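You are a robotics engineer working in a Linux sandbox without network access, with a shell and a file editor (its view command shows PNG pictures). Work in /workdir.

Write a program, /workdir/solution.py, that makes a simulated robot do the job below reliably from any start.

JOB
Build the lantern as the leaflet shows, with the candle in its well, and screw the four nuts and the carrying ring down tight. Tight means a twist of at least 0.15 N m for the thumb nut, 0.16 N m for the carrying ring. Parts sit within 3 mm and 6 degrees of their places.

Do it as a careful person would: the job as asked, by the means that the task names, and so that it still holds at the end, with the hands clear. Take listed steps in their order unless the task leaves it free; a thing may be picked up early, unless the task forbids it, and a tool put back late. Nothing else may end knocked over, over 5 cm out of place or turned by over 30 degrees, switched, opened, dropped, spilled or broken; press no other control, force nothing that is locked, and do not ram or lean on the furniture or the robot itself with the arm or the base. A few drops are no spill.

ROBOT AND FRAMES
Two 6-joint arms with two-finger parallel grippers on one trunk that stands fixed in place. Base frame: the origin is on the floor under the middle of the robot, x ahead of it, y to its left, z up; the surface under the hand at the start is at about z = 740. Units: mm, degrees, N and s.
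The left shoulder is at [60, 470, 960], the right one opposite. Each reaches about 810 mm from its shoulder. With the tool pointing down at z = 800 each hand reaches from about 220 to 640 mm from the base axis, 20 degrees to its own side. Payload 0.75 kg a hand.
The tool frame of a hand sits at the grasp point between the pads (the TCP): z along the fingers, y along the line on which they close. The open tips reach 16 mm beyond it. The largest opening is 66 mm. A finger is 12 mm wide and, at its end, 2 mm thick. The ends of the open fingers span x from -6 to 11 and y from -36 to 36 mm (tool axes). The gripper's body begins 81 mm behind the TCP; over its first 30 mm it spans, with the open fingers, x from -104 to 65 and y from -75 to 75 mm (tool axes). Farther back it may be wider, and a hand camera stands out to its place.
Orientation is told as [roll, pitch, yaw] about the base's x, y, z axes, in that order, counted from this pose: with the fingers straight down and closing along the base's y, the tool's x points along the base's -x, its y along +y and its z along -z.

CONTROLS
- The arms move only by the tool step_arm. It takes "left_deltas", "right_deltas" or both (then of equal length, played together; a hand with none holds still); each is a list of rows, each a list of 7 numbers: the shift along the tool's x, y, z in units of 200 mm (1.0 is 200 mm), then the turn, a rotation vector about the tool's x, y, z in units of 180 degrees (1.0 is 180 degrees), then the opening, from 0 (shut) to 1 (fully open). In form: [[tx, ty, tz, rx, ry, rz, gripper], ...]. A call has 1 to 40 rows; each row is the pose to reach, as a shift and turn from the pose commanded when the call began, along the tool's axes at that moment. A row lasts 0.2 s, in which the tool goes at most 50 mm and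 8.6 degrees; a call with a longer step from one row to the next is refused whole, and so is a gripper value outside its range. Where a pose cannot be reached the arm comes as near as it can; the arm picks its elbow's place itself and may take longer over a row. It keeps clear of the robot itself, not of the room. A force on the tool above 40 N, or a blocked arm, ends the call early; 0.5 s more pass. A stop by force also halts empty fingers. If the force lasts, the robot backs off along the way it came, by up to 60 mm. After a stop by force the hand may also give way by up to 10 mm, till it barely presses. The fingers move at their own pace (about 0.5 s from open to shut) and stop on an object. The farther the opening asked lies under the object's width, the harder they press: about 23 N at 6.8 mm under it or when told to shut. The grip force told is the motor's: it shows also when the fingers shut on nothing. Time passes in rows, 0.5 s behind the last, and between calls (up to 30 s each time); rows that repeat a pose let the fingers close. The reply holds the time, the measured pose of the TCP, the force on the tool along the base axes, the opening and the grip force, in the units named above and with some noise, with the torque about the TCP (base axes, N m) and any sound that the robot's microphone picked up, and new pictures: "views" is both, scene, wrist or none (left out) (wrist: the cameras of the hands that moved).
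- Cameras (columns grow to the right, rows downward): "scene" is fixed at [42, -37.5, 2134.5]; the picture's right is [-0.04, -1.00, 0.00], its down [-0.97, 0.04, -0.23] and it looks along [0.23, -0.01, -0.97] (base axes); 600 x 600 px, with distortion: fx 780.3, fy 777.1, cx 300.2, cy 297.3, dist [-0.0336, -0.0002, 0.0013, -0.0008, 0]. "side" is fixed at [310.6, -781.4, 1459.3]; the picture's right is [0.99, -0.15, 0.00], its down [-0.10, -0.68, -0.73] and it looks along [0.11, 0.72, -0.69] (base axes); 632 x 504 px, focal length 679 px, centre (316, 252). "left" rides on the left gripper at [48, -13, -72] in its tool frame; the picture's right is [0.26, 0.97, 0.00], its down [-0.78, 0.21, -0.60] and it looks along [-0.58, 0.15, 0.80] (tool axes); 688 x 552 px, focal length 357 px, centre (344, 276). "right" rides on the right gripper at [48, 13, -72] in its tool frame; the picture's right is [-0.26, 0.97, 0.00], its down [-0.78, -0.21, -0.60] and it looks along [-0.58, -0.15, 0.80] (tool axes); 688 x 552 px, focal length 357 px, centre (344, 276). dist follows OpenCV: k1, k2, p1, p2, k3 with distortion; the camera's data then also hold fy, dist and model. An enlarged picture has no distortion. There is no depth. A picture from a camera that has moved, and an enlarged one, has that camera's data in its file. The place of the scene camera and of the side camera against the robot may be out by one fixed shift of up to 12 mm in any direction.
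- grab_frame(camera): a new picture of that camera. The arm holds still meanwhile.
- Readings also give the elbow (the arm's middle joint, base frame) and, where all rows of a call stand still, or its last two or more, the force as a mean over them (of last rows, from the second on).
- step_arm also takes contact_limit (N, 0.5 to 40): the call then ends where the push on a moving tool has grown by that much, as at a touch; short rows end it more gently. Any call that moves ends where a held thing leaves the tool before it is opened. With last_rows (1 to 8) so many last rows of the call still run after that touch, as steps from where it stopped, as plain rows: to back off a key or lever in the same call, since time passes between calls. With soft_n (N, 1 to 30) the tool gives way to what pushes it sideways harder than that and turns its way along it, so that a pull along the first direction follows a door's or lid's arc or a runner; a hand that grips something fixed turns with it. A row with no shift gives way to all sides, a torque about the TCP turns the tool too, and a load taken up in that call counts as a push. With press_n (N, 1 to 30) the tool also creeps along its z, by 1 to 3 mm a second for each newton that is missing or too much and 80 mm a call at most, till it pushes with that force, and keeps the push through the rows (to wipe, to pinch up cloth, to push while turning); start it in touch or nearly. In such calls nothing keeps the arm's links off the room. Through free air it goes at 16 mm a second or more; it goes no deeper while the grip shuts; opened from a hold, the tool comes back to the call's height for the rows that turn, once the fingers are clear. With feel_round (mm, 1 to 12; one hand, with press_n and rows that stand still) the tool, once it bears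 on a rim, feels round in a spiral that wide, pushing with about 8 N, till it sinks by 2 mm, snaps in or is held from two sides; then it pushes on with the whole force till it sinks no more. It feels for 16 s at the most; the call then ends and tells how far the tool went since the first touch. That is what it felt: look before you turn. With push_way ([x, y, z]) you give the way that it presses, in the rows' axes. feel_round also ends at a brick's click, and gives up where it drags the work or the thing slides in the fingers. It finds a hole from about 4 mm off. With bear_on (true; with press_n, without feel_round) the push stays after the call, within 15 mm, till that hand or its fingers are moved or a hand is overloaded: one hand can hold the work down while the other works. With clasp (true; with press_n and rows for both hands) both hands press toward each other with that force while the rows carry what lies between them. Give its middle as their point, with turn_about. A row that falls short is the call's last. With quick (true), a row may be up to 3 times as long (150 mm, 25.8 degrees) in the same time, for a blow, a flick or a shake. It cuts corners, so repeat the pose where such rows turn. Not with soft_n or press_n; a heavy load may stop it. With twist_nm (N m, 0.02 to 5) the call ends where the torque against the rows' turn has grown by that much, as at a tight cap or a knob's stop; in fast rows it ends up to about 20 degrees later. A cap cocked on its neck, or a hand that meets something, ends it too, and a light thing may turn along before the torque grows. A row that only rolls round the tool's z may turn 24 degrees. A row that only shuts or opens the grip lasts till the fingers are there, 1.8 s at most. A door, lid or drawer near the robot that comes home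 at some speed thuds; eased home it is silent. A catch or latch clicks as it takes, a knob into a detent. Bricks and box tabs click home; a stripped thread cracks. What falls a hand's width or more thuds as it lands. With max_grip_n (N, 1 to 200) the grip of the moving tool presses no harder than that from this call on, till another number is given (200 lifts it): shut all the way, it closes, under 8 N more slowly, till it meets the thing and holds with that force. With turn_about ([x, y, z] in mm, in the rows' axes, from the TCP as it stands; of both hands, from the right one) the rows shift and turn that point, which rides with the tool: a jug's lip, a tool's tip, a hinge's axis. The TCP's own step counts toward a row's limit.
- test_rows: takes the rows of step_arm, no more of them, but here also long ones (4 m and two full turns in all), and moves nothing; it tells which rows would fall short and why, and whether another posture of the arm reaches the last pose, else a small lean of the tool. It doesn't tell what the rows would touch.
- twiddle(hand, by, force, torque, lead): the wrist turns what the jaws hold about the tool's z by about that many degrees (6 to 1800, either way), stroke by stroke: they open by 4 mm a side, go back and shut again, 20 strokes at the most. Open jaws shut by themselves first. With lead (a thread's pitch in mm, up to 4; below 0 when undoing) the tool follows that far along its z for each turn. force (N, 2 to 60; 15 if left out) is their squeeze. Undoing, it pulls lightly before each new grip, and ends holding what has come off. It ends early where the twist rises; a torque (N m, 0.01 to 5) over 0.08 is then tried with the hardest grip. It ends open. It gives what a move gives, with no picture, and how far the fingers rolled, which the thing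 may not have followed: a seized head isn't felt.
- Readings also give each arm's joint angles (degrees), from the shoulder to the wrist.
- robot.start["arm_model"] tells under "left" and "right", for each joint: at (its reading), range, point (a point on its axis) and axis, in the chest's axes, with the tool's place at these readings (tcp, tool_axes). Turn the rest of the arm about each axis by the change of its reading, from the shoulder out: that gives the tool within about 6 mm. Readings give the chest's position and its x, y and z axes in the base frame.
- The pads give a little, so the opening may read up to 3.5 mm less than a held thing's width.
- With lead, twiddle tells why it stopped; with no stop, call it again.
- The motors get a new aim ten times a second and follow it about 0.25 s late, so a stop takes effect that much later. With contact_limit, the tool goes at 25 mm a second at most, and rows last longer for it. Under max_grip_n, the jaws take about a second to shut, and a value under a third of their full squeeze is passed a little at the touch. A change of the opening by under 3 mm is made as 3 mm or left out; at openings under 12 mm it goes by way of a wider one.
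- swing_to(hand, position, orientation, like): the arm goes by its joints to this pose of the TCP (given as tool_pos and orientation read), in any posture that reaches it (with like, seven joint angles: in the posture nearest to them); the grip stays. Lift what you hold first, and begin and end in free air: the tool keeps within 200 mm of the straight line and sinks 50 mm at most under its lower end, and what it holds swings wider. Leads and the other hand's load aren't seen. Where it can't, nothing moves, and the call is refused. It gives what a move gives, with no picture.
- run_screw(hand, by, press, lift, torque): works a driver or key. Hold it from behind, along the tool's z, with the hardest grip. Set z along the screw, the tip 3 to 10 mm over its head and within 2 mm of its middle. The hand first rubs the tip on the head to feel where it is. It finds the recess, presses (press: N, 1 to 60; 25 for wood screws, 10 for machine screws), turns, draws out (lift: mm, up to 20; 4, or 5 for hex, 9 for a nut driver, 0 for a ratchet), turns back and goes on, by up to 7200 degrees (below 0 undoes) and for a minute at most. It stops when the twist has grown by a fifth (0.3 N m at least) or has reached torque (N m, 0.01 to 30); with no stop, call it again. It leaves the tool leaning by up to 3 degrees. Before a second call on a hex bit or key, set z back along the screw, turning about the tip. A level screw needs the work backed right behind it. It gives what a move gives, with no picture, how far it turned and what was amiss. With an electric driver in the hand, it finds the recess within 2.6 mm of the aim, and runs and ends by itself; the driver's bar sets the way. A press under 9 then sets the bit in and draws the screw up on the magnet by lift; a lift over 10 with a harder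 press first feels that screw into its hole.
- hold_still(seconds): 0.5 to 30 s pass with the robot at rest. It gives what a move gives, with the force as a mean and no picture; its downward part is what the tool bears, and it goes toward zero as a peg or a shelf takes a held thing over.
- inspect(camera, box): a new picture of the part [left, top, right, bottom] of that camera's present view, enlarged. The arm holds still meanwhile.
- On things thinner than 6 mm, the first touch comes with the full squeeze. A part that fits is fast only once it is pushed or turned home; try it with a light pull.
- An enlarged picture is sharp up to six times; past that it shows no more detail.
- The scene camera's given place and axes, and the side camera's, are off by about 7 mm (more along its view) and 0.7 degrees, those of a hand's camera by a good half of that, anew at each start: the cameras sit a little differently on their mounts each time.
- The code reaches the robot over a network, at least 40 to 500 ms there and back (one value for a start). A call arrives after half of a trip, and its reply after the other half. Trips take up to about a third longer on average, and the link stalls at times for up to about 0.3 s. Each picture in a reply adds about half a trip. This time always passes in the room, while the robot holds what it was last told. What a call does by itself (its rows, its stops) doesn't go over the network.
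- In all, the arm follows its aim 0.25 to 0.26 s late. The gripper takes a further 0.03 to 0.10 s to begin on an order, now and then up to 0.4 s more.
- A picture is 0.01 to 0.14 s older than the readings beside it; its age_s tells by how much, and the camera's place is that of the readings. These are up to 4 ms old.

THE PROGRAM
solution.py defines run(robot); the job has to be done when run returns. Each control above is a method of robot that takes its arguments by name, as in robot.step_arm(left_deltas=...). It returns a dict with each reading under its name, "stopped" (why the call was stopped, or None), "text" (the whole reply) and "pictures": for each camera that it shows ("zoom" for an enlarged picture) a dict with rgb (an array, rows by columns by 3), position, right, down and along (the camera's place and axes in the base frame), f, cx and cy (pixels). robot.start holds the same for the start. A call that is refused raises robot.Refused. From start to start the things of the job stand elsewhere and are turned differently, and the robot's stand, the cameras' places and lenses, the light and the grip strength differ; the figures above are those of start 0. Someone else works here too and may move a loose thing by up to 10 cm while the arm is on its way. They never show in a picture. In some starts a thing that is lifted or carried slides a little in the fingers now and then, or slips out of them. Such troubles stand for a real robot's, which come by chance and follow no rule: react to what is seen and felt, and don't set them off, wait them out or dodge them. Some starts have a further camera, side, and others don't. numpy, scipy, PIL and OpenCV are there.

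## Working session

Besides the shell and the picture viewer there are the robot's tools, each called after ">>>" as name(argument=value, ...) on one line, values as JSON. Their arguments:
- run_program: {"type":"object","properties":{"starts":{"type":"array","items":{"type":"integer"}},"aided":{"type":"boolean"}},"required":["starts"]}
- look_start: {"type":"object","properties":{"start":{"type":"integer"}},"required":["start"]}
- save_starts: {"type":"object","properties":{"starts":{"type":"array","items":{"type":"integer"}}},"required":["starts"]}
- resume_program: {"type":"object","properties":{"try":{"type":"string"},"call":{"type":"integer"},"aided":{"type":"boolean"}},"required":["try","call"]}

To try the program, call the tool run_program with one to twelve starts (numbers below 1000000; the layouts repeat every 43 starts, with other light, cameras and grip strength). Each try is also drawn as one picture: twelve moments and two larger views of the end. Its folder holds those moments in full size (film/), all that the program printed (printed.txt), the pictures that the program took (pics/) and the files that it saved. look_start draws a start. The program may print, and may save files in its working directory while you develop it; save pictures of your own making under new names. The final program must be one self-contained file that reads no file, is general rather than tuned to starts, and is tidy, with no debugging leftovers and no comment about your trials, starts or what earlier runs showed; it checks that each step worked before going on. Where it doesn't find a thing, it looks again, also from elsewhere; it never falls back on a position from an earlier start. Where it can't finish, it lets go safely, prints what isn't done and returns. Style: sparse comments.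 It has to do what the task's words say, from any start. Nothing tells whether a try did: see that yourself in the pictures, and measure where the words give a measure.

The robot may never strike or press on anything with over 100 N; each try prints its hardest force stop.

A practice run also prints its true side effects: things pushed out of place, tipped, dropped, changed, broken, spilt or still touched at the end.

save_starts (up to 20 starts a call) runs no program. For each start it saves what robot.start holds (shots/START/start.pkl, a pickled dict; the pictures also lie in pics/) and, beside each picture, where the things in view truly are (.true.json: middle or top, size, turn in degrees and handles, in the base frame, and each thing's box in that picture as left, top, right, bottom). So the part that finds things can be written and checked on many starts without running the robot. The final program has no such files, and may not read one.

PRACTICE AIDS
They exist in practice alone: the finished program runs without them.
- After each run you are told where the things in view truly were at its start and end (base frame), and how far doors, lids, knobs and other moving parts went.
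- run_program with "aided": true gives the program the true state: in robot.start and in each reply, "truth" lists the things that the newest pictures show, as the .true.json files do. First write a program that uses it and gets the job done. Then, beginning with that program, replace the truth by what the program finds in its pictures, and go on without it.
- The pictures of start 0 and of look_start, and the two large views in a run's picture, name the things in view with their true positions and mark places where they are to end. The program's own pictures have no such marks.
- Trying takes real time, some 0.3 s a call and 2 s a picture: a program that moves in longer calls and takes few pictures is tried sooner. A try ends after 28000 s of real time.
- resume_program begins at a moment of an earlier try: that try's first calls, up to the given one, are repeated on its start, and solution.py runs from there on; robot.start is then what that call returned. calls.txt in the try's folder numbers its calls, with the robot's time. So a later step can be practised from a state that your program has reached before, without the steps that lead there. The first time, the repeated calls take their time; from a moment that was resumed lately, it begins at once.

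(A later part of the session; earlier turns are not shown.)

```bash
cd /workdir; sed -n 300,570p dev/src/80_job.py
```

```text
        """Brings a held body into a seat or slot, lets go and checks that it stays."""
        guided = seat.guides(body)
        if not guided:
            self.lift(arm, body)
            self.travel(arm, shifted(target, (seat.T[2, 3] + seat.entry + 12 - target[2, 3]) * Z) @ inv(body.local))
            self.check_hold(arm, body)
        if body.kind == "pane" or seat.thread:
            facing = seat.T[:3, 1] if body.kind == "pane" else np.cross(arm.T[:3, 1], Z)
            self.stand_by(arm, apply(seat.T, (seat.entry + 10) * Z), facing, 12 if body.kind == "pane" else 3)
        if not self.watch(arm, body, seat, 2) and not guided:
            self.peek(arm, body, seat)
        if not guided:
            self.check_room(arm, body, seat)
            self.enter(arm, body, seat)
        if not seat.thread:
            self.lower(arm, body, seat, release(Relief(self.world), body, self.over(body, seat, 0), not guided)[1])
        self.let_go(arm, body, arm.width + 10)
        body.attach(seat.parent)
        if not seat.thread:
            body.local = shifted(body.local, -seat.miss(body)[2] * Z)
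        body.loosen((0.7, 0.7, 1.5, 0.7, 0.7, 1))
        seat.holder.nudge(1, 0.7)
        self.confirm(arm, body)
        if not seat.takes(body):
            raise Trouble(f"the {body.kind} does not sit in its place")

    def watch(self, arm, body, seat, slack=1):
        """Measures a held body against what it goes into. Tells whether that showed."""
        self.check_hold(arm, body)
        seat.holder.nudge(1.0, 0.7)
        body.slacken(slack)
        first, *others = self.eyes(arm, body)
        seen = self.look(first, seat.parent, body)
        if body not in seen:
            raise Trouble(f"the {body.kind} was not seen in the hand")
        seen += [b for eye in others for b in self.look(eye, seat.parent, body, wary=False)]
        return seat.holder in seen or seat.parent in seen

    def check_room(self, arm, body, seat):
        """A body that has slipped in the fingers may leave the hand no way to bring it home."""
        T = self.over(body, seat, seat.entry * seat.thread)
        slipped = norm(untwist(body.local @ body.pinch)) > 8
        if slipped and (Relief(self.world).room(apply(T, hand_points(arm.gap)), 0) < -4 or np.isinf(arm.strain(T))):
            raise Trouble(f"the {body.kind} has slipped in the fingers")

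    def peek(self, arm, body, seat):
        """Steps back to see past a held body."""
        here, holder = arm.T, seat.holder
        back = -unit(arm.camera.T[:3, 2] * (1, 1, 0))
        for far in (90, 150):
            self.travel(arm, arm.pose_at(raised(arm, shifted(here, far * back), here[2, 3] + 5)))
            holder.nudge(far / 30, far / 50)
            if holder in self.look(arm):
                return self.travel(arm, self.over(body, seat, seat.entry + 12))
        raise Trouble(f"the {holder.kind} was not seen")

    @staticmethod
    def over(body, seat, height):
        """The tool's pose with the held body so high above its seat."""
        return shifted(seat.nearest(body), height * Z) @ inv(body.local)

    def enter(self, arm, body, seat):
        """Sways a held body on the rod, grooves or well until it sinks in."""
        twist_by, ease, drift = 2.0 * (body.kind in ("pane", "roof")), 0, np.zeros(3)
        for attempt in range(14):
            foot, aside = body.local[:3, 3], -drift / (attempt + 1.2) * (body.kind != "pane")
            arm.settle(shifted(self.over(body, seat, seat.entry + 5), aside), foot, 1.3, 3)
            T = shifted(self.over(body, seat, seat.entry + ease), aside)
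            arm.sway(T, foot, (0.5, 3.5), (2, min(5 + attempt, 9)), (0, twist_by), lead_in=arm.line(T, 2))
            ease += np.clip((arm.force[2] - 4.5) / 3, -1, 1.5)
            for _ in range(3):
                bearing = arm.force[2] > 4.5
                self.watch(arm, body, seat)
                if seat.guides(body) and seat.sunk(body) > seat.bite:
                    return
                if bearing or seat.sunk(body) > seat.bite:
                    break
                T = self.over(body, seat, seat.entry - seat.sunk(body) - 2)
                arm.sway(T, foot, (1, 3), (1.5, 3), (0, twist_by / 2), 6, arm.line(T, 2))
            drift += np.clip((body.p - seat.T[:3, 3]) * (1, 1, 0) - aside, -5, 5)
            for _ in range(3):
                if seat.miss(body)[2] < seat.entry + 7:
                    arm.move(shifted(arm.T, (seat.entry + 14 - seat.miss(body)[2]) * Z), step=6)
            body.square(arm.tool)
            self.watch(arm, body, seat)
        raise Trouble(f"the {body.kind} did not go in")

    def lower(self, arm, body, seat, short):
        """Slides a held body down its guide and works it home, or to so many mm short of that."""
        height = np.inf
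        for attempt in range(14 if body.kind == "post" else 7):
            before, height, middle = height, seat.miss(body)[2] - short, apply(body.local, body.shape.middle)
            T = self.over(body, seat, max(height - 3, 0) if body.kind == "post" else short)
            if 16 < height < before - 2:
                arm.move(self.over(body, seat, short + 8), step=12, free=False, contact_limit=14)
            elif height > 16:
                arm.sway(self.over(body, seat, short + height - 2), middle, (1, 4), (1, 3), (2, 1))
            elif body.kind != "post" or height < 3.3:
                arm.sway(self.over(body, seat, short), middle, (1, 3), (0, 1.5), rows=4, lead_in=arm.line(T, 3))
            elif attempt % 2 or attempt == 0:
                arm.sway(self.over(body, seat, 5), middle, (0, 2.5), (1, 3), (2.5, 1), 18, arm.line(T, 3))
            else:
                arm.grip(arm.width + 4)
                arm.sway(arm.T, middle, (0, 0), (5, 5))
                arm.move(T)
                arm.grip(0)
                body.loosen((0.5, 0.5, 3, 1, 1, 1))
            self.watch(arm, body, seat)
            if seat.miss(body)[2] < 1.5 + 1.2 * short:
                return
            if norm(seat.miss(body)[:2]) > 8:
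                break
        raise Trouble(f"the {body.kind} did not go home")

    @staticmethod
    def stroke_start(arm, seat, height=0.0, ahead=1.0):
        """The tool's pose with the wrist wound back over a nut or the ring, whose axis lies ahead of the tool's."""
        body, way = seat.body, SIDE[arm.hand]
        at = apply(seat.T, (0, 0, max(seat.miss(body)[2], 0) + height + (4.5 if body.kind == "ring" else 6.5)))
        q = arm.solve(upright(arm, at) @ arm.wrist.local @ arm.tool.local)
        q[5] = -158 * way
        if body.kind == "ring":
            askew = wrap(yaw_of(arm.pose_at(q) @ pose(R=TOOL_DOWN)) - yaw_of(body.T) - 68, 180) + 68
            q[5] += way * np.clip(askew, 0, 136)
        return arm.pose_at(q) @ pose(-ahead * X)

    def screw(self, seat):
        """Turns a nut or the ring down stroke by stroke, and then tightens it slowly."""
        body, ring = seat.body, seat.kind == "ring"
        arm = self.best_arm(body.p + 20 * Z)
        width, opening, span, clear, hop = (24, 50, 180, 55, 4) if ring else (20.5, 31, 316, 26, 14)
        arm.opening, snug, firm = opening, False, 0.0
        self.approach(arm, body, self.stroke_start(arm, seat, clear))
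        arm.move(self.stroke_start(arm, seat, hop), step=12)
        for stroke in range(26):
            arm.settle(self.stroke_start(arm, seat, hop), PAD, 3, 2)
            arm.settle(self.stroke_start(arm, seat, ahead=3 if snug else 1), PAD, 1.2, 4)
            arm.shut(width)
            self.check_hold(arm, body)
            start, twisted = arm.q[5], 0.0
            if snug:
                # pressing keeps the lantern from spinning under the ring, but costs the pads some of their hold
                arm.bear(-8 * ring * Z)
                twisted = self.tighten(arm)
                snug = twisted > 0.1
            else:
                # the strokes walk the lantern about, so they lean toward its site
                astray = (apply(self.home @ inv(self.base.T), body.p) - body.p) * (stroke > 0)
                arm.bear(unit(astray) * min(norm(astray) / 3, 3) - 5 * Z)
                snug = bool(arm.roll(span, 12, twist_nm=0.15))
            firm += np.interp(twisted, TIGHT, (0, 1))
            rolled = abs(arm.q[5] - start)
            by = rolled / 3 if twisted > 0.1 else rolled
            body.local = body.local @ flat(0, 0, -by / 360, -by)
            body.loosen((0.2, 0.2, 0.5, 0.3, 0.3, 4 + 6 * snug))
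            arm.bear(0 * Z)
            arm.grip(opening)
            arm.move(shifted(arm.T, hop * Z), step=7)
            if firm < 1:
                arm.roll(-rolled, 23.5)
            self.base.nudge(1.5, 1 + 3 * snug)
            if body not in self.look(arm, self.base, body):
                self.world.rewind(arm.view, arm.camera, body)
                self.confirm(arm, body)
            if firm >= 1:
                seat.tight = bool(seat.miss(body)[2] < 2.7)
                break
        arm.rise(clear + 20)
        if not seat.tight:
            raise Trouble(f"the {body.kind} did not come tight")

    @staticmethod
    def tighten(arm):
        """Turns on in small steps until the twist is ample or the pads slip. Returns the most twist held."""
        most = 0.0
        for _ in range(20):
            arm.roll(3, 1.5)
            if arm.torque > 0.16:
                most = max(most, arm.twist_felt())
            if most > TIGHT[1] or not arm.gripping:
                break
        return most

    def put_back(self, arm, body):
        """Sets a held body down wherever that is easiest."""
        relief = Relief(self.world)
        options = [(slot, T) for slot, targets in self.stopovers(body) for T in targets]
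        tools = np.array([T for _, T in options]).reshape(-1, 4, 4) @ inv(body.local)
        costs = arm.strain(tools) + arm.strain(shifted(tools, 40 * Z)) + norm(tools[:, :3, 3] - arm.tool.p) / 200
        for k in np.argsort(costs)[:np.isfinite(costs).sum()]:
            if np.isfinite(relief.crowding(tools[k], arm.width + 14)):
                return self.stow(arm, body, *options[k])
        raise Trouble(f"there is no place to set the {body.kind} down")

    def free_hands(self):
        """Leaves a held part on its guide or at a free place, and raises the hands."""
        for arm in self.arms:
            body = arm.held
            seats = self.seats[body.kind] + self.world.slots.get(body.kind, []) if body else []
            seat = next((seat for seat in seats if seat.guides(body)), None)
            if body and not arm.gripping:
                body.forget()
            elif seat:
                self.let_go(arm, body, arm.width + 10)
                body.attach(seat.parent)
                body.loosen((1, 1, 8, 2, 2, 2))
                self.confirm(arm, body)
            elif body:
                self.put_back(arm, body)
            if arm.opening == 0:
                arm.play([arm.q], free=False)
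                arm.grip(min(arm.gap + 12, MAX_GAP))
                arm.rise(50)

    def recover(self):
        self.free_hands()
        self.park(*self.arms)
        if self.base.found:
            self.base.nudge(3, 2)
            sight = self.sight("scene")
            if not sight.confirms(self.base, 0.5):
                sight.track(self.base)

    def unfinished(self):
        return [seat for seats in self.seats.values() for seat in seats if not seat.done]

    def advance(self):
        kind = self.unfinished()[0].kind
        started = [seat for seat in self.unfinished() if seat.body is not None]
        if not self.surveyed:
            self.survey()
        elif self.home is None:
            self.make_room()
        elif started:
            self.screw(started[0])
        else:
            self.install(kind)

    def build(self):
        step, setbacks = self.advance, 0
        for _ in range(100):
            if setbacks > 20 or not self.unfinished():
                break
            try:
                step()
                step = self.advance
            except (Trouble, self.robot.Refused) as trouble:
                print(trouble)
                setbacks += 7 if isinstance(trouble, Lost) else 1
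                step = self.advance if isinstance(trouble, Moved) else self.recover
        self.withdraw()

    def withdraw(self):
        for _ in range(3):
            try:
                self.free_hands()
                self.park(*self.arms)
                break
            except (Trouble, self.robot.Refused) as trouble:
                print(trouble)
        left = [f"a {seat.kind} is not {'tight' if seat.body else 'in its place'}" for seat in self.unfinished()]
        print("Not done: " + "; ".join(left) if left else "The lantern is built.")


def run(robot):
    Job(robot).build()
```

```bash
cd /workdir; cat dev/src/40_world.py
```

```text
# ---------------------------------------------------------------- what is where

FIT_NOISE = np.diag([0.08, 0.08, 0.08, 0.03, 0.03, 0.03]) ** 2
EDGE_ON_NOISE = np.diag([1.5, 0.08, 1.5, 0.03, 1.5, 0.03]) ** 2
ROUGH_NOISE = np.diag([1, 1, 2, 0.4, 0.4, 0.3]) ** 2


class Frame:
    """A pose in its parent's frame. Its error is six states of the world's Kalman filter."""

    def __init__(self, world, local, parent, sd):
        self.world, n = world, len(world.P)
        self.at = slice(n, n + 6)
        world.P = np.pad(world.P, (0, 6))
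        world.frames.append(self)
        self.put(local, parent, sd)

    @property
    def T(self):
        return self.local if self.parent is None else self.parent.T @ self.local

    @property
    def p(self):
        return self.T[:3, 3]

    def put(self, local, parent, sd):
        self.local, self.parent = local, parent
        self.world.P[self.at] = self.world.P[:, self.at] = 0
        self.loosen(sd)

    def loosen(self, sd, about=np.eye(4)):
        A = adjoint(about)
        self.world.P[self.at, self.at] += A @ np.diag(np.square(sd)) @ A.T

    def attach(self, parent):
        local, J = self.T, self.jacobian()
        if parent is not None:
            local, J = inv(parent.T) @ local, self.jacobian_in(parent)
        A = np.eye(len(self.world.P))
        A[self.at] = J
        self.local, self.parent, self.world.P = local, parent, A @ self.world.P @ A.T

    def own_jacobian(self):
        return np.eye(6)

    def jacobian(self):
        J = np.zeros((6, len(self.world.P)))
        if self.parent is not None:
            J = adjoint(inv(self.local)) @ self.parent.jacobian()
        J[:, self.at] = self.own_jacobian()
        return J

    def jacobian_in(self, other):
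        return self.jacobian() - adjoint(inv(self.T) @ other.T) @ other.jacobian()

    def doubt_in(self, other):
        H = self.jacobian_in(other)
        return H @ self.world.P @ H.T

    def correct(self, x):
        self.local = self.local @ twist(x)

    def under(self, other):
        return self is other or (self.parent is not None and self.parent.under(other))


class Joints(Frame):
    """The wrist's flange, from the joints' readings and their unknown offsets."""

    def __init__(self, world, hand, q):
        self.hand, self.q, self.offsets = hand, q, np.zeros(6)
        root = Frame(world, pose(shoulder(hand)), None, (4, 4, 4, 0.3, 0.3, 0.3))
        super().__init__(world, np.eye(4), root, (1, 1, 1.3, 2, 2.5, 2.5))
        self.correct(0)

    def correct(self, x):
        self.offsets = self.offsets + x
        self.local = shifted(forward(self.hand, self.q + self.offsets), -shoulder(self.hand))

    def own_jacobian(self):
        T, axes, points = chain(self.hand, self.q + self.offsets)
        return np.hstack([np.radians(np.cross(axes, T[:3, 3] - points)) @ T[:3, :3], axes @ T[:3, :3]]).T


class Body(Frame):
    def __init__(self, world, kind):
        super().__init__(world, np.eye(4), None, np.ones(6))
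        self.kind, self.shape = kind, SHAPES[kind]
        self.found, self.tumbled, self.seat, self.pinch = False, False, None, None
        self.ferried, self.fumbles = 0, []

    @property
    def middle(self):
        return apply(self.T, self.shape.middle)

    def solids(self):
        return [(self.T, s) for s in self.shape.solids]

    def load(self):
        """This body and all that stands on it."""
        return [self] + [b for group in self.world.parts.values() for b in group if b is not self and b.under(self)]

    def nudge(self, shift, turn, lift=0.0, lean=0.0):
        """Allows for a move along the table, and perhaps a little off it."""
        self.loosen((shift, shift, lift, lean, lean, turn), inv(self.T) @ pose(self.middle))
        if lean_of(self.T) > 30:
            self.loosen((0.3, 0.3, 0.3, 2, 2, 12))

    def slacken(self, by, slide=0):
        """Allows for a held body's shifting and turning between the pads."""
        turn = 0.4 if self.kind in ("nut", "cowl") else 1.0
        sd = by * np.array([0.8, 0.25, 0.6, turn, turn, 0.5 * turn]) + slide * np.array([2, 0, 2, 0, 6, 0])
        self.loosen(sd, inv(self.local) @ pose(PAD))
        self.loosen((0, 0, 0, 0, 0, 6 * by * (self.kind == "ring")))

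    def square(self, tool):
        """Allows for the pads' laying a held body flat between them."""
        local = inv(tool.T) @ self.T
        at, squeezed = apply(local @ self.pinch, PAD), local[:3, :3] @ self.pinch[:3, 1]
        self.put(shifted(turned(local, np.degrees(np.cross(squeezed, Y)), at), -at[1] * Y), tool, np.zeros(6))
        self.slacken(1.5)

    def mishaps(self):
        """Shifts and widens the estimate, in turn, for each way in which the body may have slipped or been pushed."""
        P, local, held = self.world.P, self.local, self.parent in self.world.tools
        for level, sag in ((1, 0), (3, 0), (1.5, 13), (1.5, 24))[:4 if held else 2]:
            self.world.P = P.copy()
            if held:
                self.local = shifted(local, -sag * self.parent.T[2, :3] * (1, 0, 1))
                self.slacken(2.5, level)
            else:
                self.nudge(3.4 * level, 7 * level, *2 * [0.7 * level * (self.parent is not None)])
            yield level + sag / 12

    def rest(self, T, shift=2.0, turn=2.0):
        self.put(T, None, np.zeros(6))
        on_top = apply(T, self.shape.points)[:, 2].min() > TABLE + 4
        self.nudge(shift, turn, *((1.5, 10) if on_top else (0.1, 0.03) if lean_of(T) < 1 else (0.7, 6)))
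        self.seat = None
        for body in self.load():
            body.found = True

    def forget(self):
        self.put(self.T, None, np.ones(6))
        self.seat = None
        for body in self.load():
            body.found = False


class Seat:
    """Where a part belongs, and how far above that it first meets what guides it."""

    def __init__(self, kind, parent, local, period, entry):
        self.kind, self.parent, self.local, self.period, self.entry = kind, parent, local, period, entry
        self.bite = {"ring": 1.3, "nut": 2.5, "candle": 2.5}.get(kind, 4.5)
        self.leeway = 6.0 if kind == "pane" else 2.9
        self.thread, self.tight = kind in ("nut", "ring"), False

    @property
    def T(self):
        return self.parent.T @ self.local

    @property
    def body(self):
        return next((b for b in self.parent.world.parts[self.kind] if b.seat is self), None)

    @property
    def holder(self):
        return self.parent.parent or self.parent

    @property
    def done(self):
        return self.body is not None and self.tight == self.thread

    @property
    def empty(self):
        return not any(b.found and b.parent not in b.world.tools and norm(b.p - self.T[:3, 3]) < 15
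                       for b in self.parent.world.parts[self.kind])

    def targets(self, T=None):
        T = self.T if T is None else T
        return [T @ flat(0, 0, (self.entry - 4) * self.thread, yaw) for yaw in range(0, 360, self.period or 15)]

    def nearest(self, body):
        yaw = yaw_of(inv(self.T) @ body.T)
        return self.T @ flat(0, 0, 0, yaw - wrap(yaw, self.period) if self.period else yaw)

    def miss(self, body):
        return untwist(inv(self.nearest(body)) @ body.T)

    def sunk(self, body):
        """How far a body's foot has gone in; of a wide one, its highest corner."""
        P = body.shape.points * (self.kind in ("pane", "roof"))
        return self.entry - apply(inv(self.T) @ body.T, P[P[:, 2] < 0.1])[:, 2].max()

    def guides(self, body):
        x = self.miss(body)
        return (norm(x[:2]) < self.leeway + 0.6 and 0.6 * self.bite < self.sunk(body) < self.entry + 4
                and norm(x[3:5]) < 12 and abs(x[5]) < (25 if self.kind == "post" else 6))

    def holds(self, body):
        x = self.miss(body)
        return norm(x[:2]) < self.leeway and abs(x[2]) < 2.7 and norm(x[3:]) < 5.5

    def takes(self, body):
        return self.guides(body) if self.thread else self.holds(body)


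class World:
    def __init__(self):
        self.P, self.frames, self.arms = np.zeros((0, 0)), [], {}
        self.parts = {kind: [Body(self, kind) for _ in range(4 if kind in ("post", "pane", "nut") else 1)]
                      for kind in SHAPES}
        base, roof, board, rack = map(self.one, ("base", "roof", "board", "rack"))
        self.seats = {
            "post": [Seat("post", base, flat(50 * a, 50 * b, 19, 180 + 90 * k), 360, 138) for k, (a, b) in enumerate(CORNERS)],
            "candle": [Seat("candle", base, flat(0, 0, 19), 0, 5)],
            "pane": [Seat("pane", base, flat(0, 0, 24, 90 * k) @ flat(0, 50, 0), 180, 115) for k in range(4)],
            "roof": [Seat("roof", base, flat(0, 0, 139), 90, 18)],
            "cowl": [Seat("cowl", roof, flat(0, 0, 44), 0, 24)],
            "nut": [Seat("nut", base, flat(50 * a, 50 * b, 147), 0, 10) for a, b in CORNERS],
            "ring": [Seat("ring", roof, flat(0, 0, 60), 0, 8)]}
        self.slots = {"post": [Seat("post", board, flat(35 * a, 35 * b, 10), 90, 26) for a, b in CORNERS],
                      "pane": [Seat("pane", rack, flat(x, 0, 6, 90), 180, 14) for x in (-75, -25, 25, 75)]}
        for kind, sd in (("post", (0.5, 0.5, 0.2, 0.1, 0.1, 1)), ("pane", (1, 0.4, 0.2, 1, 0.1, 0.3))):
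            for body, slot in zip(self.parts[kind], self.slots[kind]):
                body.put(slot.local, slot.parent, sd)

    @property
    def bodies(self):
        return [b for group in self.parts.values() for b in group if b.found]

    @property
    def tools(self):
        return [arm.tool for arm in self.arms.values()]

    def one(self, kind):
        return self.parts[kind][0]

    def absorb(self, H, cov, x, info):
        """Takes in the best twist x of a measurement with the prior cov and the information info."""
        prior = np.linalg.inv(cov)
        gain = self.P @ H.T @ prior
        self.P = self.P - gain @ (cov - np.linalg.inv(info + prior)) @ gain.T
        self.P = (self.P + self.P.T) / 2
        step = gain @ x
        for frame in self.frames:
            frame.correct(step[frame.at])

    def assume(self, body, T, sd):
        """Takes in that a body lies within sd of the pose T, which rides with its parent."""
        H = body.jacobian_in(body.parent)
        cov, info = H @ self.P @ H.T + FIT_NOISE, np.diag(1 / np.square(sd))
        self.absorb(H, cov, np.linalg.solve(info + np.linalg.inv(cov), info @ untwist(inv(body.T) @ T)), info)

    def screens(self, camera, but=()):
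        """What may hide an edge: solids in the camera's frame, each with a margin."""
        back = inv(camera.T)
        found = [(back @ T, s, 0.5) for b in self.bodies if b not in but and not b.shape.clear for T, s in b.solids()]
        found.append((back, PLATFORM, 3))
        for arm in self.arms.values():
            if camera is arm.camera:
                found += [(back @ T, s, -2 if but and but[0].shape.clear else 0.6) for T, s in arm.fingers(arm.T)]
            else:
                found += [(back @ T, s, 1.5 if arm.held in but else 5) for T, s in arm.solids()]
        return found

    def obstructed(self, point, eyes, but, arm=None):
        """How much stands between a point and each of these places of a camera: from 0 to 2."""
        solids = [pair for b in self.bodies if b is not but and not b.shape.clear for pair in b.solids()]
        solids += arm.solids() if arm else []
        return sum(np.any([0 * eyes[:, 0]] + [s.hides(apply(inv(T), eyes), apply(inv(T), point), margin) for T, s in solids], 0)
                   for margin in (1, 7))

    @staticmethod
    def unhidden(view, P, screens):
        """Which of the points P, in the camera's frame, show in the view."""
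        ok = (P[:, 2] > 15) & view.inside(view.pixels(P))
        rays, far = unit(P), norm(P)
        for T, solid, margin in screens:
            middle = apply(T, solid.middle)
            reach = solid.radius + margin
            near = ok & (norm(np.cross(rays, middle)) < reach) & (far > norm(middle) - reach)
            if near.any():
                back = inv(T)
                ok[near] = ~solid.hides(apply(back, P[near]), back[:3, 3], margin)
        return ok

    def edges(self, view, parts, screens):
        """A function that gives the visible edge points of some rigidly joined shapes at a pose."""
        def visible(T):
            found = []
            for k, (shape, local) in enumerate(parts):
                P, G, group = shape.outline(inv(T @ local)[:3, 3])
                found.append((apply(local, P), G @ local[:3, :3].T, group + 100 * k))
            P, G, group = map(np.concatenate, zip(*found))
            own = [(T @ local, s, -0.15) for shape, local in parts if not shape.clear for s in shape.solids]
            ok = self.unhidden(view, apply(T, P), screens + own)
            return P[ok], G[ok], group[ok]
        return visible

    def fit(self, view, camera, bodies, noise=FIT_NOISE, near=None):
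        """Fits bodies as one rigid group, looking no farther than near (mm and degrees) if that is given."""
        first = bodies[0]
        H = first.jacobian_in(camera)
        # a small thing's distance is poorly told by its size in the picture
        depth = np.r_[apply(inv(first.T), camera.p) - first.shape.middle, 0, 0, 0] * 0.08 / first.shape.radius
        cov = spread = H @ self.P @ H.T + noise + np.outer(depth, depth)
        if near is not None:
            A = adjoint(pose(first.shape.middle))
            spread = np.linalg.inv(np.linalg.inv(cov) + np.linalg.inv(A @ np.diag(np.repeat(near, 3) ** 2.0) @ A.T))
        edges = self.edges(view, [(b.shape, inv(first.T) @ b.T) for b in bodies], self.screens(camera, bodies))
        fit = match(view, inv(camera.T) @ first.T, edges, cov, spread)
        fit.H, fit.cov = H, cov
        return fit

    def prefer(self, view, camera, body, others, bonus, noise=FIT_NOISE):
        """Moves a body to one of some other local poses if that fits clearly better. Tells whether it did."""
        options, scores = [body.local] + others, []
        for body.local in options:
            fit = self.fit(view, camera, [body], noise)
            scores.append(fit.hits - 0.65 * fit.count - 0.3 * fit.surprise + bonus * (not scores))
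        body.local = options[int(np.argmax(scores))]
        return body.local is not options[0]

    def rewind(self, view, camera, body):
        """Turns a body's estimate about its axis to where it fits best."""
        body.loosen((0, 0, 0, 0, 0, 8))
        self.prefer(view, camera, body, [body.local @ flat(0, 0, 0, yaw) for yaw in range(20, 180, 20)], 0)

    def measure(self, view, camera, bodies, least=0.55, wary=False, **options):
        """As fit, and a good fit corrects the estimate. If wary, a poor fit gives way to a clearly better one farther off."""
        body, fit = bodies[0], self.fit(view, camera, bodies, **options)
        fit.good, kept = fit.passes(least), (self.P, body.local)
        for level in body.mishaps() if wary else ():
            if fit.good and fit.share > 0.72:
                break
            other = self.fit(view, camera, bodies, **options)
            better = other.merit > fit.merit + fit.good * (4 + 0.08 * fit.count)
            if better and other.passes(least + 0.08) and other.hits > 12 + 4 * level:
                fit, other.good, kept = other, True, (self.P, body.local)
        self.P, body.local = kept
        if fit.good:
            self.absorb(fit.H, fit.cov, fit.x, fit.info)
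        return fit
```

```bash
cd /workdir; cat dev/src/60_plan.py; cat dev/src/50_arm.py
```

```text
# ---------------------------------------------------------------- planning

FINGER_SKIN = {side: solid.skin(5) for side, solid in FINGERS.items()}
PALM_SKIN = np.vstack([solid.skin(14) for solid in PALM + [LENS]])
LANTERN = np.vstack([Solid(box((-72, -72, 0), (72, 72, 158))).skin(4), Solid(prism(28, 150, 210)).skin(4)])


def hand_points(gap):
    return np.vstack([P + side * gap / 2 * Y for side, P in FINGER_SKIN.items()] + [PALM_SKIN])


class Relief:
    """The heights of all that stands on the table, widened by a margin."""
    CELL, ORIGIN, SIZE = 2.0, np.array([-300, -1100]), (700, 1100)

    def __init__(self, world, but=(), site=None, walls=np.zeros((0, 3))):
        P = [apply(b.T, b.shape.skin) for b in world.bodies if b not in but and b.parent not in world.tools]
        P = np.vstack(P + [walls + 1000 * Z] + ([] if site is None else [apply(site, LANTERN)]))
        self.plain, self.widened, self.known = np.full(self.SIZE, TABLE, np.float32), {}, {}
        (x0, x1), (y0, y1) = self.cells(PLATFORM.points[[0, -1]])
        self.plain[x0:x1, y0:y1] = PLATFORM.points[-1, 2] + 28
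        np.maximum.at(self.plain, self.cells(P), P[:, 2])

    def cells(self, P):
        at = np.clip((P[..., :2] - self.ORIGIN) / self.CELL, 0, np.array(self.SIZE) - 1).astype(int)
        return at[..., 0], at[..., 1]

    def height(self, P, margin):
        if margin not in self.widened:
            size = 2 * int(round(margin / self.CELL)) + 1
            self.widened[margin] = cv2.dilate(self.plain, cv2.getStructuringElement(cv2.MORPH_ELLIPSE, (size, size)))
        return self.widened[margin][self.cells(P)]

    def room(self, P, margin):
        return (P[..., 2] - self.height(P, margin)).min(-1)

    def crowding(self, T, gap, least=4):
        """How tight it is for a hand at T; infinite with less than the least margin."""
        key = (gap, least, *np.rint(T[:3] * (100, 100, 100, 2)).ravel())
            P = apply(T, hand_points(gap))
            P[-len(PALM_SKIN):, 2] -= 4
            steps = ((least, np.inf), (8, 2.7), (16, 0.7))
            self.known[key] = next((cost for margin, cost in steps if self.room(P, margin) < 0.2), 0)


class Grasps:
    """Ways to hold a part: the tool's pose in its frame to take it, and once the pads have squared it."""

    def __init__(self, width, yaws, tilts, spots, skews=((0, 0),), clearance=9, deeper=0, press=0):
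        self.width, self.opening, self.press = width, min(width + 2 * clearance, MAX_GAP), press
        taken, held, costs = [], [], []
        for (spot, cost), yaw, tilt, (lean, turn) in product(spots, yaws, tilts, skews):
            spot = spot if np.ndim(spot) == 2 else pose(spot)
            G = pose(R=rot(tilt * Y) @ TOOL_DOWN) @ pose(deeper * Z - PAD)
            taken.append(pose(R=rot(lean * X)) @ spot @ flat(0, 0, 0, yaw + turn) @ G)
            held.append(spot @ flat(0, 0, 0, yaw) @ G)
            costs.append(cost + abs(lean) + abs(turn))
        self.taken, self.held, self.costs = map(np.array, (taken, held, costs))


def both_ways(*tilts):
    return [0] + [sign * t for t in tilts for sign in (1, -1)]


def hoop_spots():
    """Where the hoop of a lying ring can be pinched."""
    rest = ways_to_rest("ring")[0][0]
    for angle in range(-100, 101, 25):
        out = rot(angle * Y) @ Z
        x, y, z = apply(rest, 28.7 * Z + 15 * out)
        across = rest[:3, :3] @ out
        for height in (3.6, 5.2, 7):
            yield inv(rest) @ flat(x, y, height, np.degrees(np.arctan2(-across[0], across[1]))), 3 + abs(height - z + 1) / 2


ROUND, SQUARE = range(0, 360, 15), range(0, 360, 90)
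STEEP, FLAT = both_ways(12, 22, 31, 39, 46, 52), both_ways(45, 55, 65, 78, 90, 106)[1:]
GRASPS = {
    "post": Grasps(22, SQUARE, STEEP, [((0, 0, 62), 0), ((0, 0, 78), 0.5), ((0, 0, 95), 1.5), ((0, 0, 106), 3)]),
    "pane": Grasps(3, (0, 180), STEEP + [57, -57], [((0, 0, 76), 0), ((0, 0, 84), 0.5), ((0, 0, 92), 2), ((0, 0, 102), 4)]
                   + [((x, 0, z), z / 12) for x in (-22, 22) for z in (84, 102)], clearance=11),
    "candle": Grasps(44, ROUND, STEEP, [((0, 0, 42), 0), ((0, 0, 51), 0.7)], clearance=8),
    "roof": Grasps(34, SQUARE, STEEP, [((0, 0, 27), 0), ((0, 0, 33), 1)]),
    "cowl": Grasps(54, ROUND, STEEP, [((0, 0, 3.6), 0), ((0, 0, 5.2), 0.3), ((0, 0, 7.5), 1.5)]),
    "nut": Grasps(20.5, ROUND, STEEP, [((0, 0, 7), 0), ((0, 0, 9), 1)]),
    "ring": Grasps(24, (0, 180), STEEP, [((0, 0, 5), 0), ((0, 0, 7), 0.5)]),
    "base": Grasps(5.5, ROUND, STEEP, [((0, 0, 128), 0)], clearance=11),
}
FAR_PANE = Grasps(3, (0, 180), both_ways(39, 46, 55)[1:], [((x, 0, z), 10) for x in (-32, 32) for z in (92, 102)],
                  list(product(both_ways(4), both_ways(5))), 16)
ROLLED = [side + roll for side in (90, 270) for roll in both_ways(11, 22, 33)]
LYING_GRASPS = {
    "post": [Grasps(22, (90, 270), FLAT, [((0, 0, 60), 1), ((0, 0, 75), 0), ((0, 0, 100), 1)],
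                    [(0, turn) for turn in both_ways(14, 28)], deeper=3)],
    "candle": [Grasps(44, ROUND, FLAT, [((0, 0, 40), 0)], clearance=8, deeper=8)],
    "nut": [Grasps(20.5, ROUND, FLAT + both_ways(120, 133, 141, 160)[1:] + [180],
                   [((0, 0, 7.5), 0), ((0, 0, 5), 1)], deeper=1),
            Grasps(13, (0, 180), STEEP, [(pose(6.5 * Z, rot(-90 * X)), 4)], [(0, 0), (0, 15), (0, -15)], 10)],
    "ring": [Grasps(24, ROLLED, FLAT + [122, -122, 138, -138], [((0, 0, 6), 0)], clearance=12, deeper=4.5),
             Grasps(6, (0, 180), STEEP, hoop_spots(), clearance=6.5, press=4)],
}


class Move:
    """One way to take a part to a pose."""

    def __init__(self, cost, arm, grasps, k, target):
        self.cost, self.arm, self.target = cost, arm, target
        self.taken, self.held = grasps.taken[k], grasps.held[k]
        self.width, self.opening, self.press = grasps.width, grasps.opening, grasps.press


def grasps_for(body, T):
    """The grasps for a body at T. Only the first set suits a move to its seat."""
    if lean_of(T) < 30:
        return [GRASPS[body.kind]] + [FAR_PANE] * (body.kind == "pane")
    return LYING_GRASPS.get(body.kind, [])


def standoff(body, T, tool):
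    """How far above its grasp the hand is clear of a body at T."""
    return max(30.0, apply(T, body.shape.points)[:, 2].max() + 14 - apply(tool, TIP * Z)[..., 2])


def upright(arm, points):
    """Poses of a hand that points straight down, with its pads at the points and its wrist not rolled."""
    out = unit((points - shoulder(arm.hand)) * (1, 1, 0))
    T = np.zeros(out.shape[:-1] + (4, 4))
    T[..., :3, 0], T[..., :3, 1], T[..., :3, 2], T[..., :3, 3], T[..., 3, 3] = -out, np.cross(Z, out), -Z, points + PAD[2] * Z, 1
    return T


def move_costs(arm, grasps, T, targets, rise, watched):
    """How awkward each grasp is for each target. A watched move is better with the camera looking down."""
    picks = T @ grasps.taken
    costs = grasps.costs + arm.strain(picks) + 0.3 * arm.strain(shifted(picks, 50 * Z)) + 8 * abs(picks[:, 2, 1])
    ks = np.flatnonzero(np.isfinite(costs) & (abs(picks[:, 2, 1]) < 0.3) & (lean_of(picks) > 120))
    puts = targets[None] @ grasps.held[ks, None]
    table = np.full((len(picks), len(targets)), np.inf)
    table[ks] = (costs[ks, None] + 0.5 * (arm.strain(puts) + arm.strain(shifted(puts, rise * Z)))
                 + abs(arm.solve(puts)[..., 5] - arm.solve(picks[ks])[:, None, 5]) / 150
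                 + watched * (np.maximum(-puts[..., 2, 0] - 0.15, 0) / 0.13) ** 2)
    return table


def release(relief, body, T, fresh):
    """The cost of letting a part go with the hand at T, and how far above T that is best done.
    A pane that comes fresh to its grooves can slide down the last bit by itself."""
    gap, least = GRASPS[body.kind].width + 8, 8 if body.kind == "candle" else 4
    heights = (20, 10, 0) if fresh and body.kind == "pane" else (0,)
    return min(((relief.crowding(shifted(T, h * Z), gap, least) + h / 10, h) for h in heights), key=lambda pair: pair[0])


def plan_move(arms, body, T, targets, rise, before, after, watched=False, margin=4):
    """The best way to take a body from T to one of the targets, arriving from rise mm above it."""
    best, limit = None, 45
    for grasps in grasps_for(body, T)[:1 if watched else 2]:
        costs = np.array([move_costs(arm, grasps, T, np.array(targets), rise, watched) + 0.5 * (arm.q[0] < -30)
                          for arm in arms])
        for a, k, j in zip(*np.unravel_index(np.argsort(costs, axis=None), costs.shape)):
            if costs[a, k, j] >= limit:
                break
            pick = T @ grasps.taken[k]
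            cost = costs[a, k, j] + before.crowding(pick, grasps.opening, margin)
            cost += 5 * sum(norm(untwist(inv(failed) @ pick)) < 25 for failed in body.fumbles)
            if cost < limit:
                cost += release(after, body, targets[j] @ grasps.held[k], norm((T - targets[j])[:2, 3]) > 15)[0]
            if cost < limit:
                best, limit = Move(cost, arms[a], grasps, k, targets[j]), cost
    return best


def least_costs(arms, body, targets, rise):
    """For each target, how awkward the best watched move of a body is, whatever stands about."""
    return np.min([np.full(len(targets), 25)] + [move_costs(arm, grasps, body.T, np.array(targets), rise, True).min(0)
                                                 for arm in arms for grasps in grasps_for(body, body.T)[:1]], 0)


def plan_carry(arms, base, site, relief):
    """How both hands can take the base by two opposite rods: the poses it goes through and each hand's grasp."""
    grasps, outline, best = GRASPS["base"], base.shape.solids[0].skin(8), (np.inf, None, None)
    hand = hand_points(grasps.opening)[::4]
    for turn in wrap(yaw_of(site) - yaw_of(base.T), 90) + np.array([0, 90, -90]):
        for late in ((0, 0), (0, 0.8), (0, 0.4), (0.6, 0), (0.6, 0.6)):
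            ahead, aside, about = np.clip((np.linspace(0, 1, 16)[:, None] - (0, *late)) / (1 - np.r_[0, late]), 0, 1).T
            places = base.p + np.c_[ahead, aside, ahead] * (site[:3, 3] - base.p)
            way = np.array([flat(*p, yaw) for p, yaw in zip(places, yaw_of(base.T) + turn * about)])
            lift = 16 + max(relief.height(apply(T, outline), 8).max() for T in way) - TABLE
            for a, b in CORNERS:
                cost, holds = abs(turn) / 30 + max(late) + (lift / 16) ** 2 - 0.4, []
                for arm, rod in zip(arms, (flat(50 * a, 50 * b, 0), flat(-50 * a, -50 * b, 0))):
                    G = rod @ grasps.held
                    apart = ((hand @ G[:, :3, :3].transpose(0, 2, 1) + G[:, None, :3, 3]) @ unit(rod[:3, 3])).min(1)
                    costs = sum(arm.strain(shifted(T @ G, lift * Z)) for T in way[::5]) / 2 + np.maximum(45 - apart, 0) / 5
                    costs[(apart < 25) | (np.ptp([arm.solve(T @ G)[:, 5] for T in way[::3]], axis=0) > 200)] = np.inf
                    k = next((k for k in np.argsort(costs)[:20]
                              if all(np.isfinite(relief.crowding(T @ G[k], grasps.opening)) for T in way[::15])), None)
                    cost += np.inf if k is None else costs[k]
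                    holds.append(G[k])
                if cost < best[0]:
                    best = cost, [way[0], *shifted(way, lift * Z), way[-1]], holds
    return best


def raised(arm, T, z):
    """Joint angles for T lifted to z, drawn in toward the shoulder where that is out of reach."""
    T = shifted(T, max(z - T[2, 3], 0) * Z)
    w = apply(T, -HAND * Z) - shoulder(arm.hand)
    spare = np.sqrt(max(597 ** 2 - w[2] ** 2, 1)) - norm(w[:2])
    return np.clip(arm.solve(shifted(T, min(spare, 0) * unit(w * (1, 1, 0)))), LOWEST, HIGHEST)


def route(arm, q, relief, floor=0):
    """The corners of a way to the joint angles q that clears the table's things."""
    load = [apply(b.local, b.shape.hull) for b in arm.world.bodies if b.parent is arm.tool]
    P = np.vstack([hand_points(max(arm.gap, arm.opening))[::3]] + load)

    def room(q):
        return relief.room(apply(arm.pose_at(q), P), 16)

    start, end = arm.T, arm.pose_at(q)
    best = None
    for z in range(int(max(min(start[2, 3], end[2, 3]), floor)), 1240, 25):
        tops = [raised(arm, T, z) if T[2, 3] < z else at for T, at in ((start, arm.q), (end, q))]
        count = int(max(norm(start[:3, 3] - end[:3, 3]) / 18, abs(tops[0] - tops[1]).max() / 7)) + 2
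        least = min(room(at) for at in np.linspace(*tops, count))
        if best is None or least > best[0]:
            best = least, z
        if least > (12 if count < 5 else 24):
            break
    up, down = ([raised(arm, T, z) for z in np.arange(best[1], T[2, 3] + 5, -45)] for T in (start, end))
    return up[::-1] + down + [q]


# ---------------------------------------------------------------- the arms

FRICTION = np.array([0.15, 0.65, 0.3, 0.15, 0.2, 0.2])
STIFFNESS = np.array([43, 265, 227, 78, 37, 10.4])
LOWEST = np.array([-150, -95, 25, -110, 12, -165])
HIGHEST = np.array([150, 68.5, 170, 110, 121, 165])
PARKED = np.array([-70.0, -35, 110, 0, 95, -50])
FLEX = np.array([0.3, 0.3, 0.3, 0.06, 0.06, 0.06])


def between(A, B, t):
    return pose(A[:3, 3] + t * (B[:3, 3] - A[:3, 3]), A[:3, :3] @ rot(t * rotvec(inv(A) @ B)))


def strides(arms, a, b):
    """The aims that lead from a to b in rows that are short enough."""
    x = np.array([untwist(inv(forward(arm.hand, p)) @ forward(arm.hand, q)) for arm, p, q in zip(arms, a, b)])
    ends = np.linspace(a, b, 2 + int(max(norm(x[:, :3]).max() / 46, norm(x[:, 3:]).max() / 8)))
    return [b] if len(ends) == 2 else [aim for p, q in zip(ends, ends[1:]) for aim in strides(arms, p, q)]


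def play(paths, free=True, **options):
    """Takes arms along paths of joint readings, leading each joint by its friction. Returns why they stopped, if so."""
    arms = list(paths)
    count = max(map(len, paths.values()))
    todo = [np.array([paths[arm][min(k, len(paths[arm]) - 1)] for arm in arms]) for k in range(count)]
    while todo:
        start = before = np.array([arm.q for arm in arms])
        aims = [np.array([arm.aim for arm in arms])]
        lead = aims[0] - start
        while todo and len(aims) < 36:
            lead = np.clip(lead + 4 * (todo[0] - before), -FRICTION, FRICTION)
            before = todo.pop(0)
            aims += strides(arms, aims[-1], before + lead)
        if len(aims) > 41:
            todo.insert(0, before)
        aims = np.array(aims[1:41])
        rows = {arm.hand + "_deltas": arm.rows(aims[:, k]) for k, arm in enumerate(arms)}
        reply = arms[0].robot.step_arm(**rows, **options)
        for k, arm in enumerate(arms):
            arm.read(reply)
            arm.aim = arm.q.copy() if reply["stopped"] else aims[-1, k]
            if free and not reply["stopped"]:
                lag = arm.aim - arm.q
                stuck = lag - np.clip(lag, -1.3 * FRICTION, 1.3 * FRICTION)
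                arm.aim = arm.aim - np.where(abs(arm.q - start[k]) > 0.15, 0.7 * (lag - lead[k]), stuck)
        if reply["stopped"]:
            return reply["stopped"]
    return None


class Arm:
    def __init__(self, robot, world, hand):
        self.robot, self.world, self.hand = robot, world, hand
        read = self.read_pose(robot.start)
        self.mount = inv(read) @ View(robot.start["pictures"][hand]).told
        self.joints = Joints(world, hand, inverse(hand, read))
        self.wrist = Frame(world, np.eye(4), self.joints, (1.2, 1.2, 0.7, 0.3, 0.3, 0.3))
        self.tool = Frame(world, np.eye(4), self.wrist, FLEX)
        self.camera = Frame(world, self.mount, self.tool, (2.8, 2.8, 4.9, 0.25, 0.25, 0.25))
        self.aim = self.q.copy()
        self.read(robot.start)
        self.opening, self.width, self.view = MAX_GAP, 0.0, None
        world.arms[hand] = self

    @property
    def q(self):
        return self.joints.q

    @property
    def T(self):
        return self.tool.T

    @property
    def held(self):
        return next((b for b in self.world.bodies if b.parent is self.tool), None)

    @property
    def parked(self):
        return abs(self.q - PARKED).max() < 8

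    @property
    def gripping(self):
        return self.opening == 0 and max(self.width - 4.5, 0.6) < self.gap < self.width + 2.5

    def read_pose(self, reply):
        turn = Rotation.from_euler("xyz", reply[self.hand + "_orientation"], degrees=True)
        return pose(reply[self.hand + "_tool_pos"], turn.as_matrix() @ TOOL_DOWN)

    def read(self, reply):
        self.gap = reply[self.hand + "_finger_gap"]
        self.force = np.array(reply.get(self.hand + "_mean force", reply[self.hand + "_contact_force"]))
        self.torque = reply[self.hand + "_moment"][2]
        self.arrive(self.read_pose(reply), np.delete(reply[self.hand + "_joint angles"], 2))
        return reply

    def arrive(self, read, near):
        q = inverse(self.hand, read, near)
        keep, at = np.exp(-norm(q - self.q) / 40), self.tool.at
        self.world.P[at] *= keep
        self.world.P[:, at] *= keep
        self.tool.loosen(FLEX * np.sqrt(1 - keep ** 2))
        self.tool.local = twist(keep * untwist(self.tool.local))
        self.joints.q = q
        self.joints.correct(0)

    def picture(self):
        self.view = View(self.robot.grab_frame(camera=self.hand)["pictures"][self.hand])
        self.arrive(self.view.told @ inv(self.mount), self.q)
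        return self.view

    def sight_fingers(self, view):
        """Fixes the camera's place on the hand by the fingertips in its picture."""
        H = self.tool.jacobian_in(self.camera)
        cov = H @ self.world.P @ H.T + FIT_NOISE
        edges = self.world.edges(view, [(fingertips_shape(self.gap), np.eye(4))], [])
        fit = match(view, inv(self.camera.local), edges, cov, cov)
        if fit.share > 0.7:
            self.world.absorb(H, cov, fit.x, fit.info)
        return fit.share > 0.7

    def fingers(self, T):
        return [(T @ pose(side * self.gap / 2 * Y), solid) for side, solid in FINGERS.items()]

    def solids(self, q=None):
        q = self.q if q is None else q
        T, points, limbs = self.pose_at(q), chain(self.hand, q + self.joints.offsets)[2], []
        for a, b in (points[1:3], points[2:4]):
            z = unit(b - a)
            y = unit(np.cross(Z, z))
            limbs.append((pose(a, np.array([np.cross(y, z), y, z]).T), LIMB))
        return self.fingers(T) + [(T, s) for s in PALM + [LENS]] + limbs

    def skin(self, q=None):
        return np.vstack([apply(T, solid.skin(20)) for T, solid in self.solids(q)])

    def solve(self, T):
        """The readings at which the tool truly has the pose T."""
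        nominal = shifted(inv(self.joints.parent.T) @ T @ inv(self.wrist.local @ self.tool.local), shoulder(self.hand))
        return inverse(self.hand, nominal) - self.joints.offsets

    def pose_at(self, q):
        flange = shifted(forward(self.hand, q + self.joints.offsets), -shoulder(self.hand))
        return self.joints.parent.T @ flange @ self.wrist.local @ self.tool.local

    def strain(self, T):
        """How awkward each of the poses T is; infinite where the arm cannot take it."""
        q = self.solve(T)
        cost = ((np.maximum(60 - q[..., 2], 0) / 20) ** 2 + (q[..., 3] / 70) ** 2 + ((180 - lean_of(T)) / 28) ** 2
                + (np.maximum(35 - q[..., 4], 0) / 15) ** 2 + (np.maximum(abs(q[..., 5]) - 110, 0) / 35) ** 2
                + (np.maximum(q[..., 1] - 64, 0) / 3) ** 2)
        return np.where(((q > LOWEST) & (q < HIGHEST)).all(-1), cost, np.inf)

    def play(self, path, **options):
        return play({self: path}, **options)

    def rows(self, aims):
        back = inv(forward(self.hand, self.aim))
        return [[*map(float, untwist(back @ forward(self.hand, q)) / (200, 200, 200, 180, 180, 180)),
                 self.opening / MAX_GAP] for q in aims]

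    def line(self, T, step=30.0, start=None):
        A = self.T if start is None else start
        x = untwist(inv(A) @ T)
        n = int(max(1, np.ceil(norm(x[:3]) / step), np.ceil(norm(x[3:]) / min(6, step))))
        return [self.solve(between(A, T, (k + 1) / n)) for k in range(n)]

    def curve(self, corners, step=38.0):
        """Rows along straight pieces in joint space, eased at both ends."""
        qs = np.vstack([np.linspace(a, b, 25)[1:] for a, b in zip([self.q] + corners, corners)])
        qs = np.vstack([self.q, qs])
        poses = [forward(self.hand, q) for q in qs]
        steps = np.array([untwist(inv(A) @ B) for A, B in zip(poses, poses[1:])])
        effort = np.max([norm(steps[:, :3]) / step, norm(steps[:, 3:]) / 7.2, abs(np.diff(qs, axis=0)).max(1) / 14], 0)
        effort = np.r_[0, np.cumsum(effort + 1e-9)]
        pace = np.ones(int(np.ceil(effort[-1])) + 1)
        pace[[0, -1]] = 0.5
        marks = np.cumsum(pace) / pace.sum() * effort[-1]
        return list(np.array([np.interp(marks, effort, q) for q in qs.T]).T)

    def move(self, T, step=30.0, **options):
        path = self.line(T, step)
        return self.play(path + path[-1:], **options)

    def settle(self, T, point=(0, 0, 0), within=0.6, tries=6):
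        """Corrects until a point of the tool is within so many mm of where it lies with the tool at T."""
        for _ in range(tries):
            miss = apply(T, point) - apply(self.T, point)
            if norm(miss * (1, 1, 0.6)) < within and norm(rotvec(inv(self.T) @ T)) < 0.3 + within / 2:
                return True
            if self.move(T):
                break
        return False

    def sway(self, T, point, press, reach, turn=(0, 0), rows=12, lead_in=()):
        """Bears down from T with a force that grows from press[0] to press[1], while a point of the tool
        sways by reach in all directions, rocks by turn[0] and twists by turn[1]."""
        q, at = self.solve(T), apply(T, point)
        _, axes, pivots = chain(self.hand, q + self.joints.offsets)
        J = np.cross(axes, at - pivots) / 1000
        give = np.degrees(J / STIFFNESS[:, None])
        soft = give[:, :2] * np.array([1, 0, 0, 1, 1, 1])[:, None]
        soft = soft @ np.linalg.inv(1000 * np.radians(J[:, :2].T @ soft))
        sink = -give[:, 2] + 0.5 * soft @ (1000 * np.radians(J[:, :2].T @ give[:, 2]))
        spin = np.array([self.solve(turned(T, axis, at)) - q for axis in (X, Y, Z)]).T
        path, phase = list(lead_in), rng.uniform(0, 360)
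        for k in range(1, rows + 1):
            force, size = (np.interp(k, (1, rows), x) for x in (press, reach))
            side = np.sin(k * np.pi / 3) * heading(phase + 11 * k)
            angles = turn[0] * np.cross(side, Z) + turn[1] * np.sin(k * np.pi / 4) * Z
            path.append(q + force * sink + soft @ (size * side[:2]) + spin @ angles)
        return self.play(path + path[-1:], free=False)

    def roll(self, angle, step, **options):
        """Turns the wrist alone; a positive angle tightens."""
        ends = np.linspace(0, angle * SIDE[self.hand], int(abs(angle) / step) + 2)[1:]
        aims = self.aim + np.outer(np.r_[ends, ends[-1]], np.arange(6) == 5)
        reply = self.read(self.robot.step_arm(**{self.hand + "_deltas": self.rows(aims)}, **options))
        self.aim = self.q.copy() if reply["stopped"] else aims[-1]
        return reply["stopped"]

    def bear(self, force):
        """Pushes what the hand holds with about this force."""
        _, axes, pivots = chain(self.hand, self.q + self.joints.offsets)
        levers = np.cross(axes, apply(self.T, PAD) - pivots) / 1000
        self.play([self.q + np.degrees(levers @ force / STIFFNESS)], free=False)

    def twist_felt(self):
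        return np.mean([self.read(self.robot.hold_still(seconds=0.5))[self.hand + "_moment"][2] for _ in range(4)])

    def shut(self, width):
        self.width = width
        self.grip(0)

    def rise(self, height):
        self.move(self.pose_at(raised(self, self.T, self.T[2, 3] + height)), step=15)

    def grip(self, opening):
        self.opening = opening
        self.read(self.robot.step_arm(**{self.hand + "_deltas": self.rows([self.aim] * 2)}))
```

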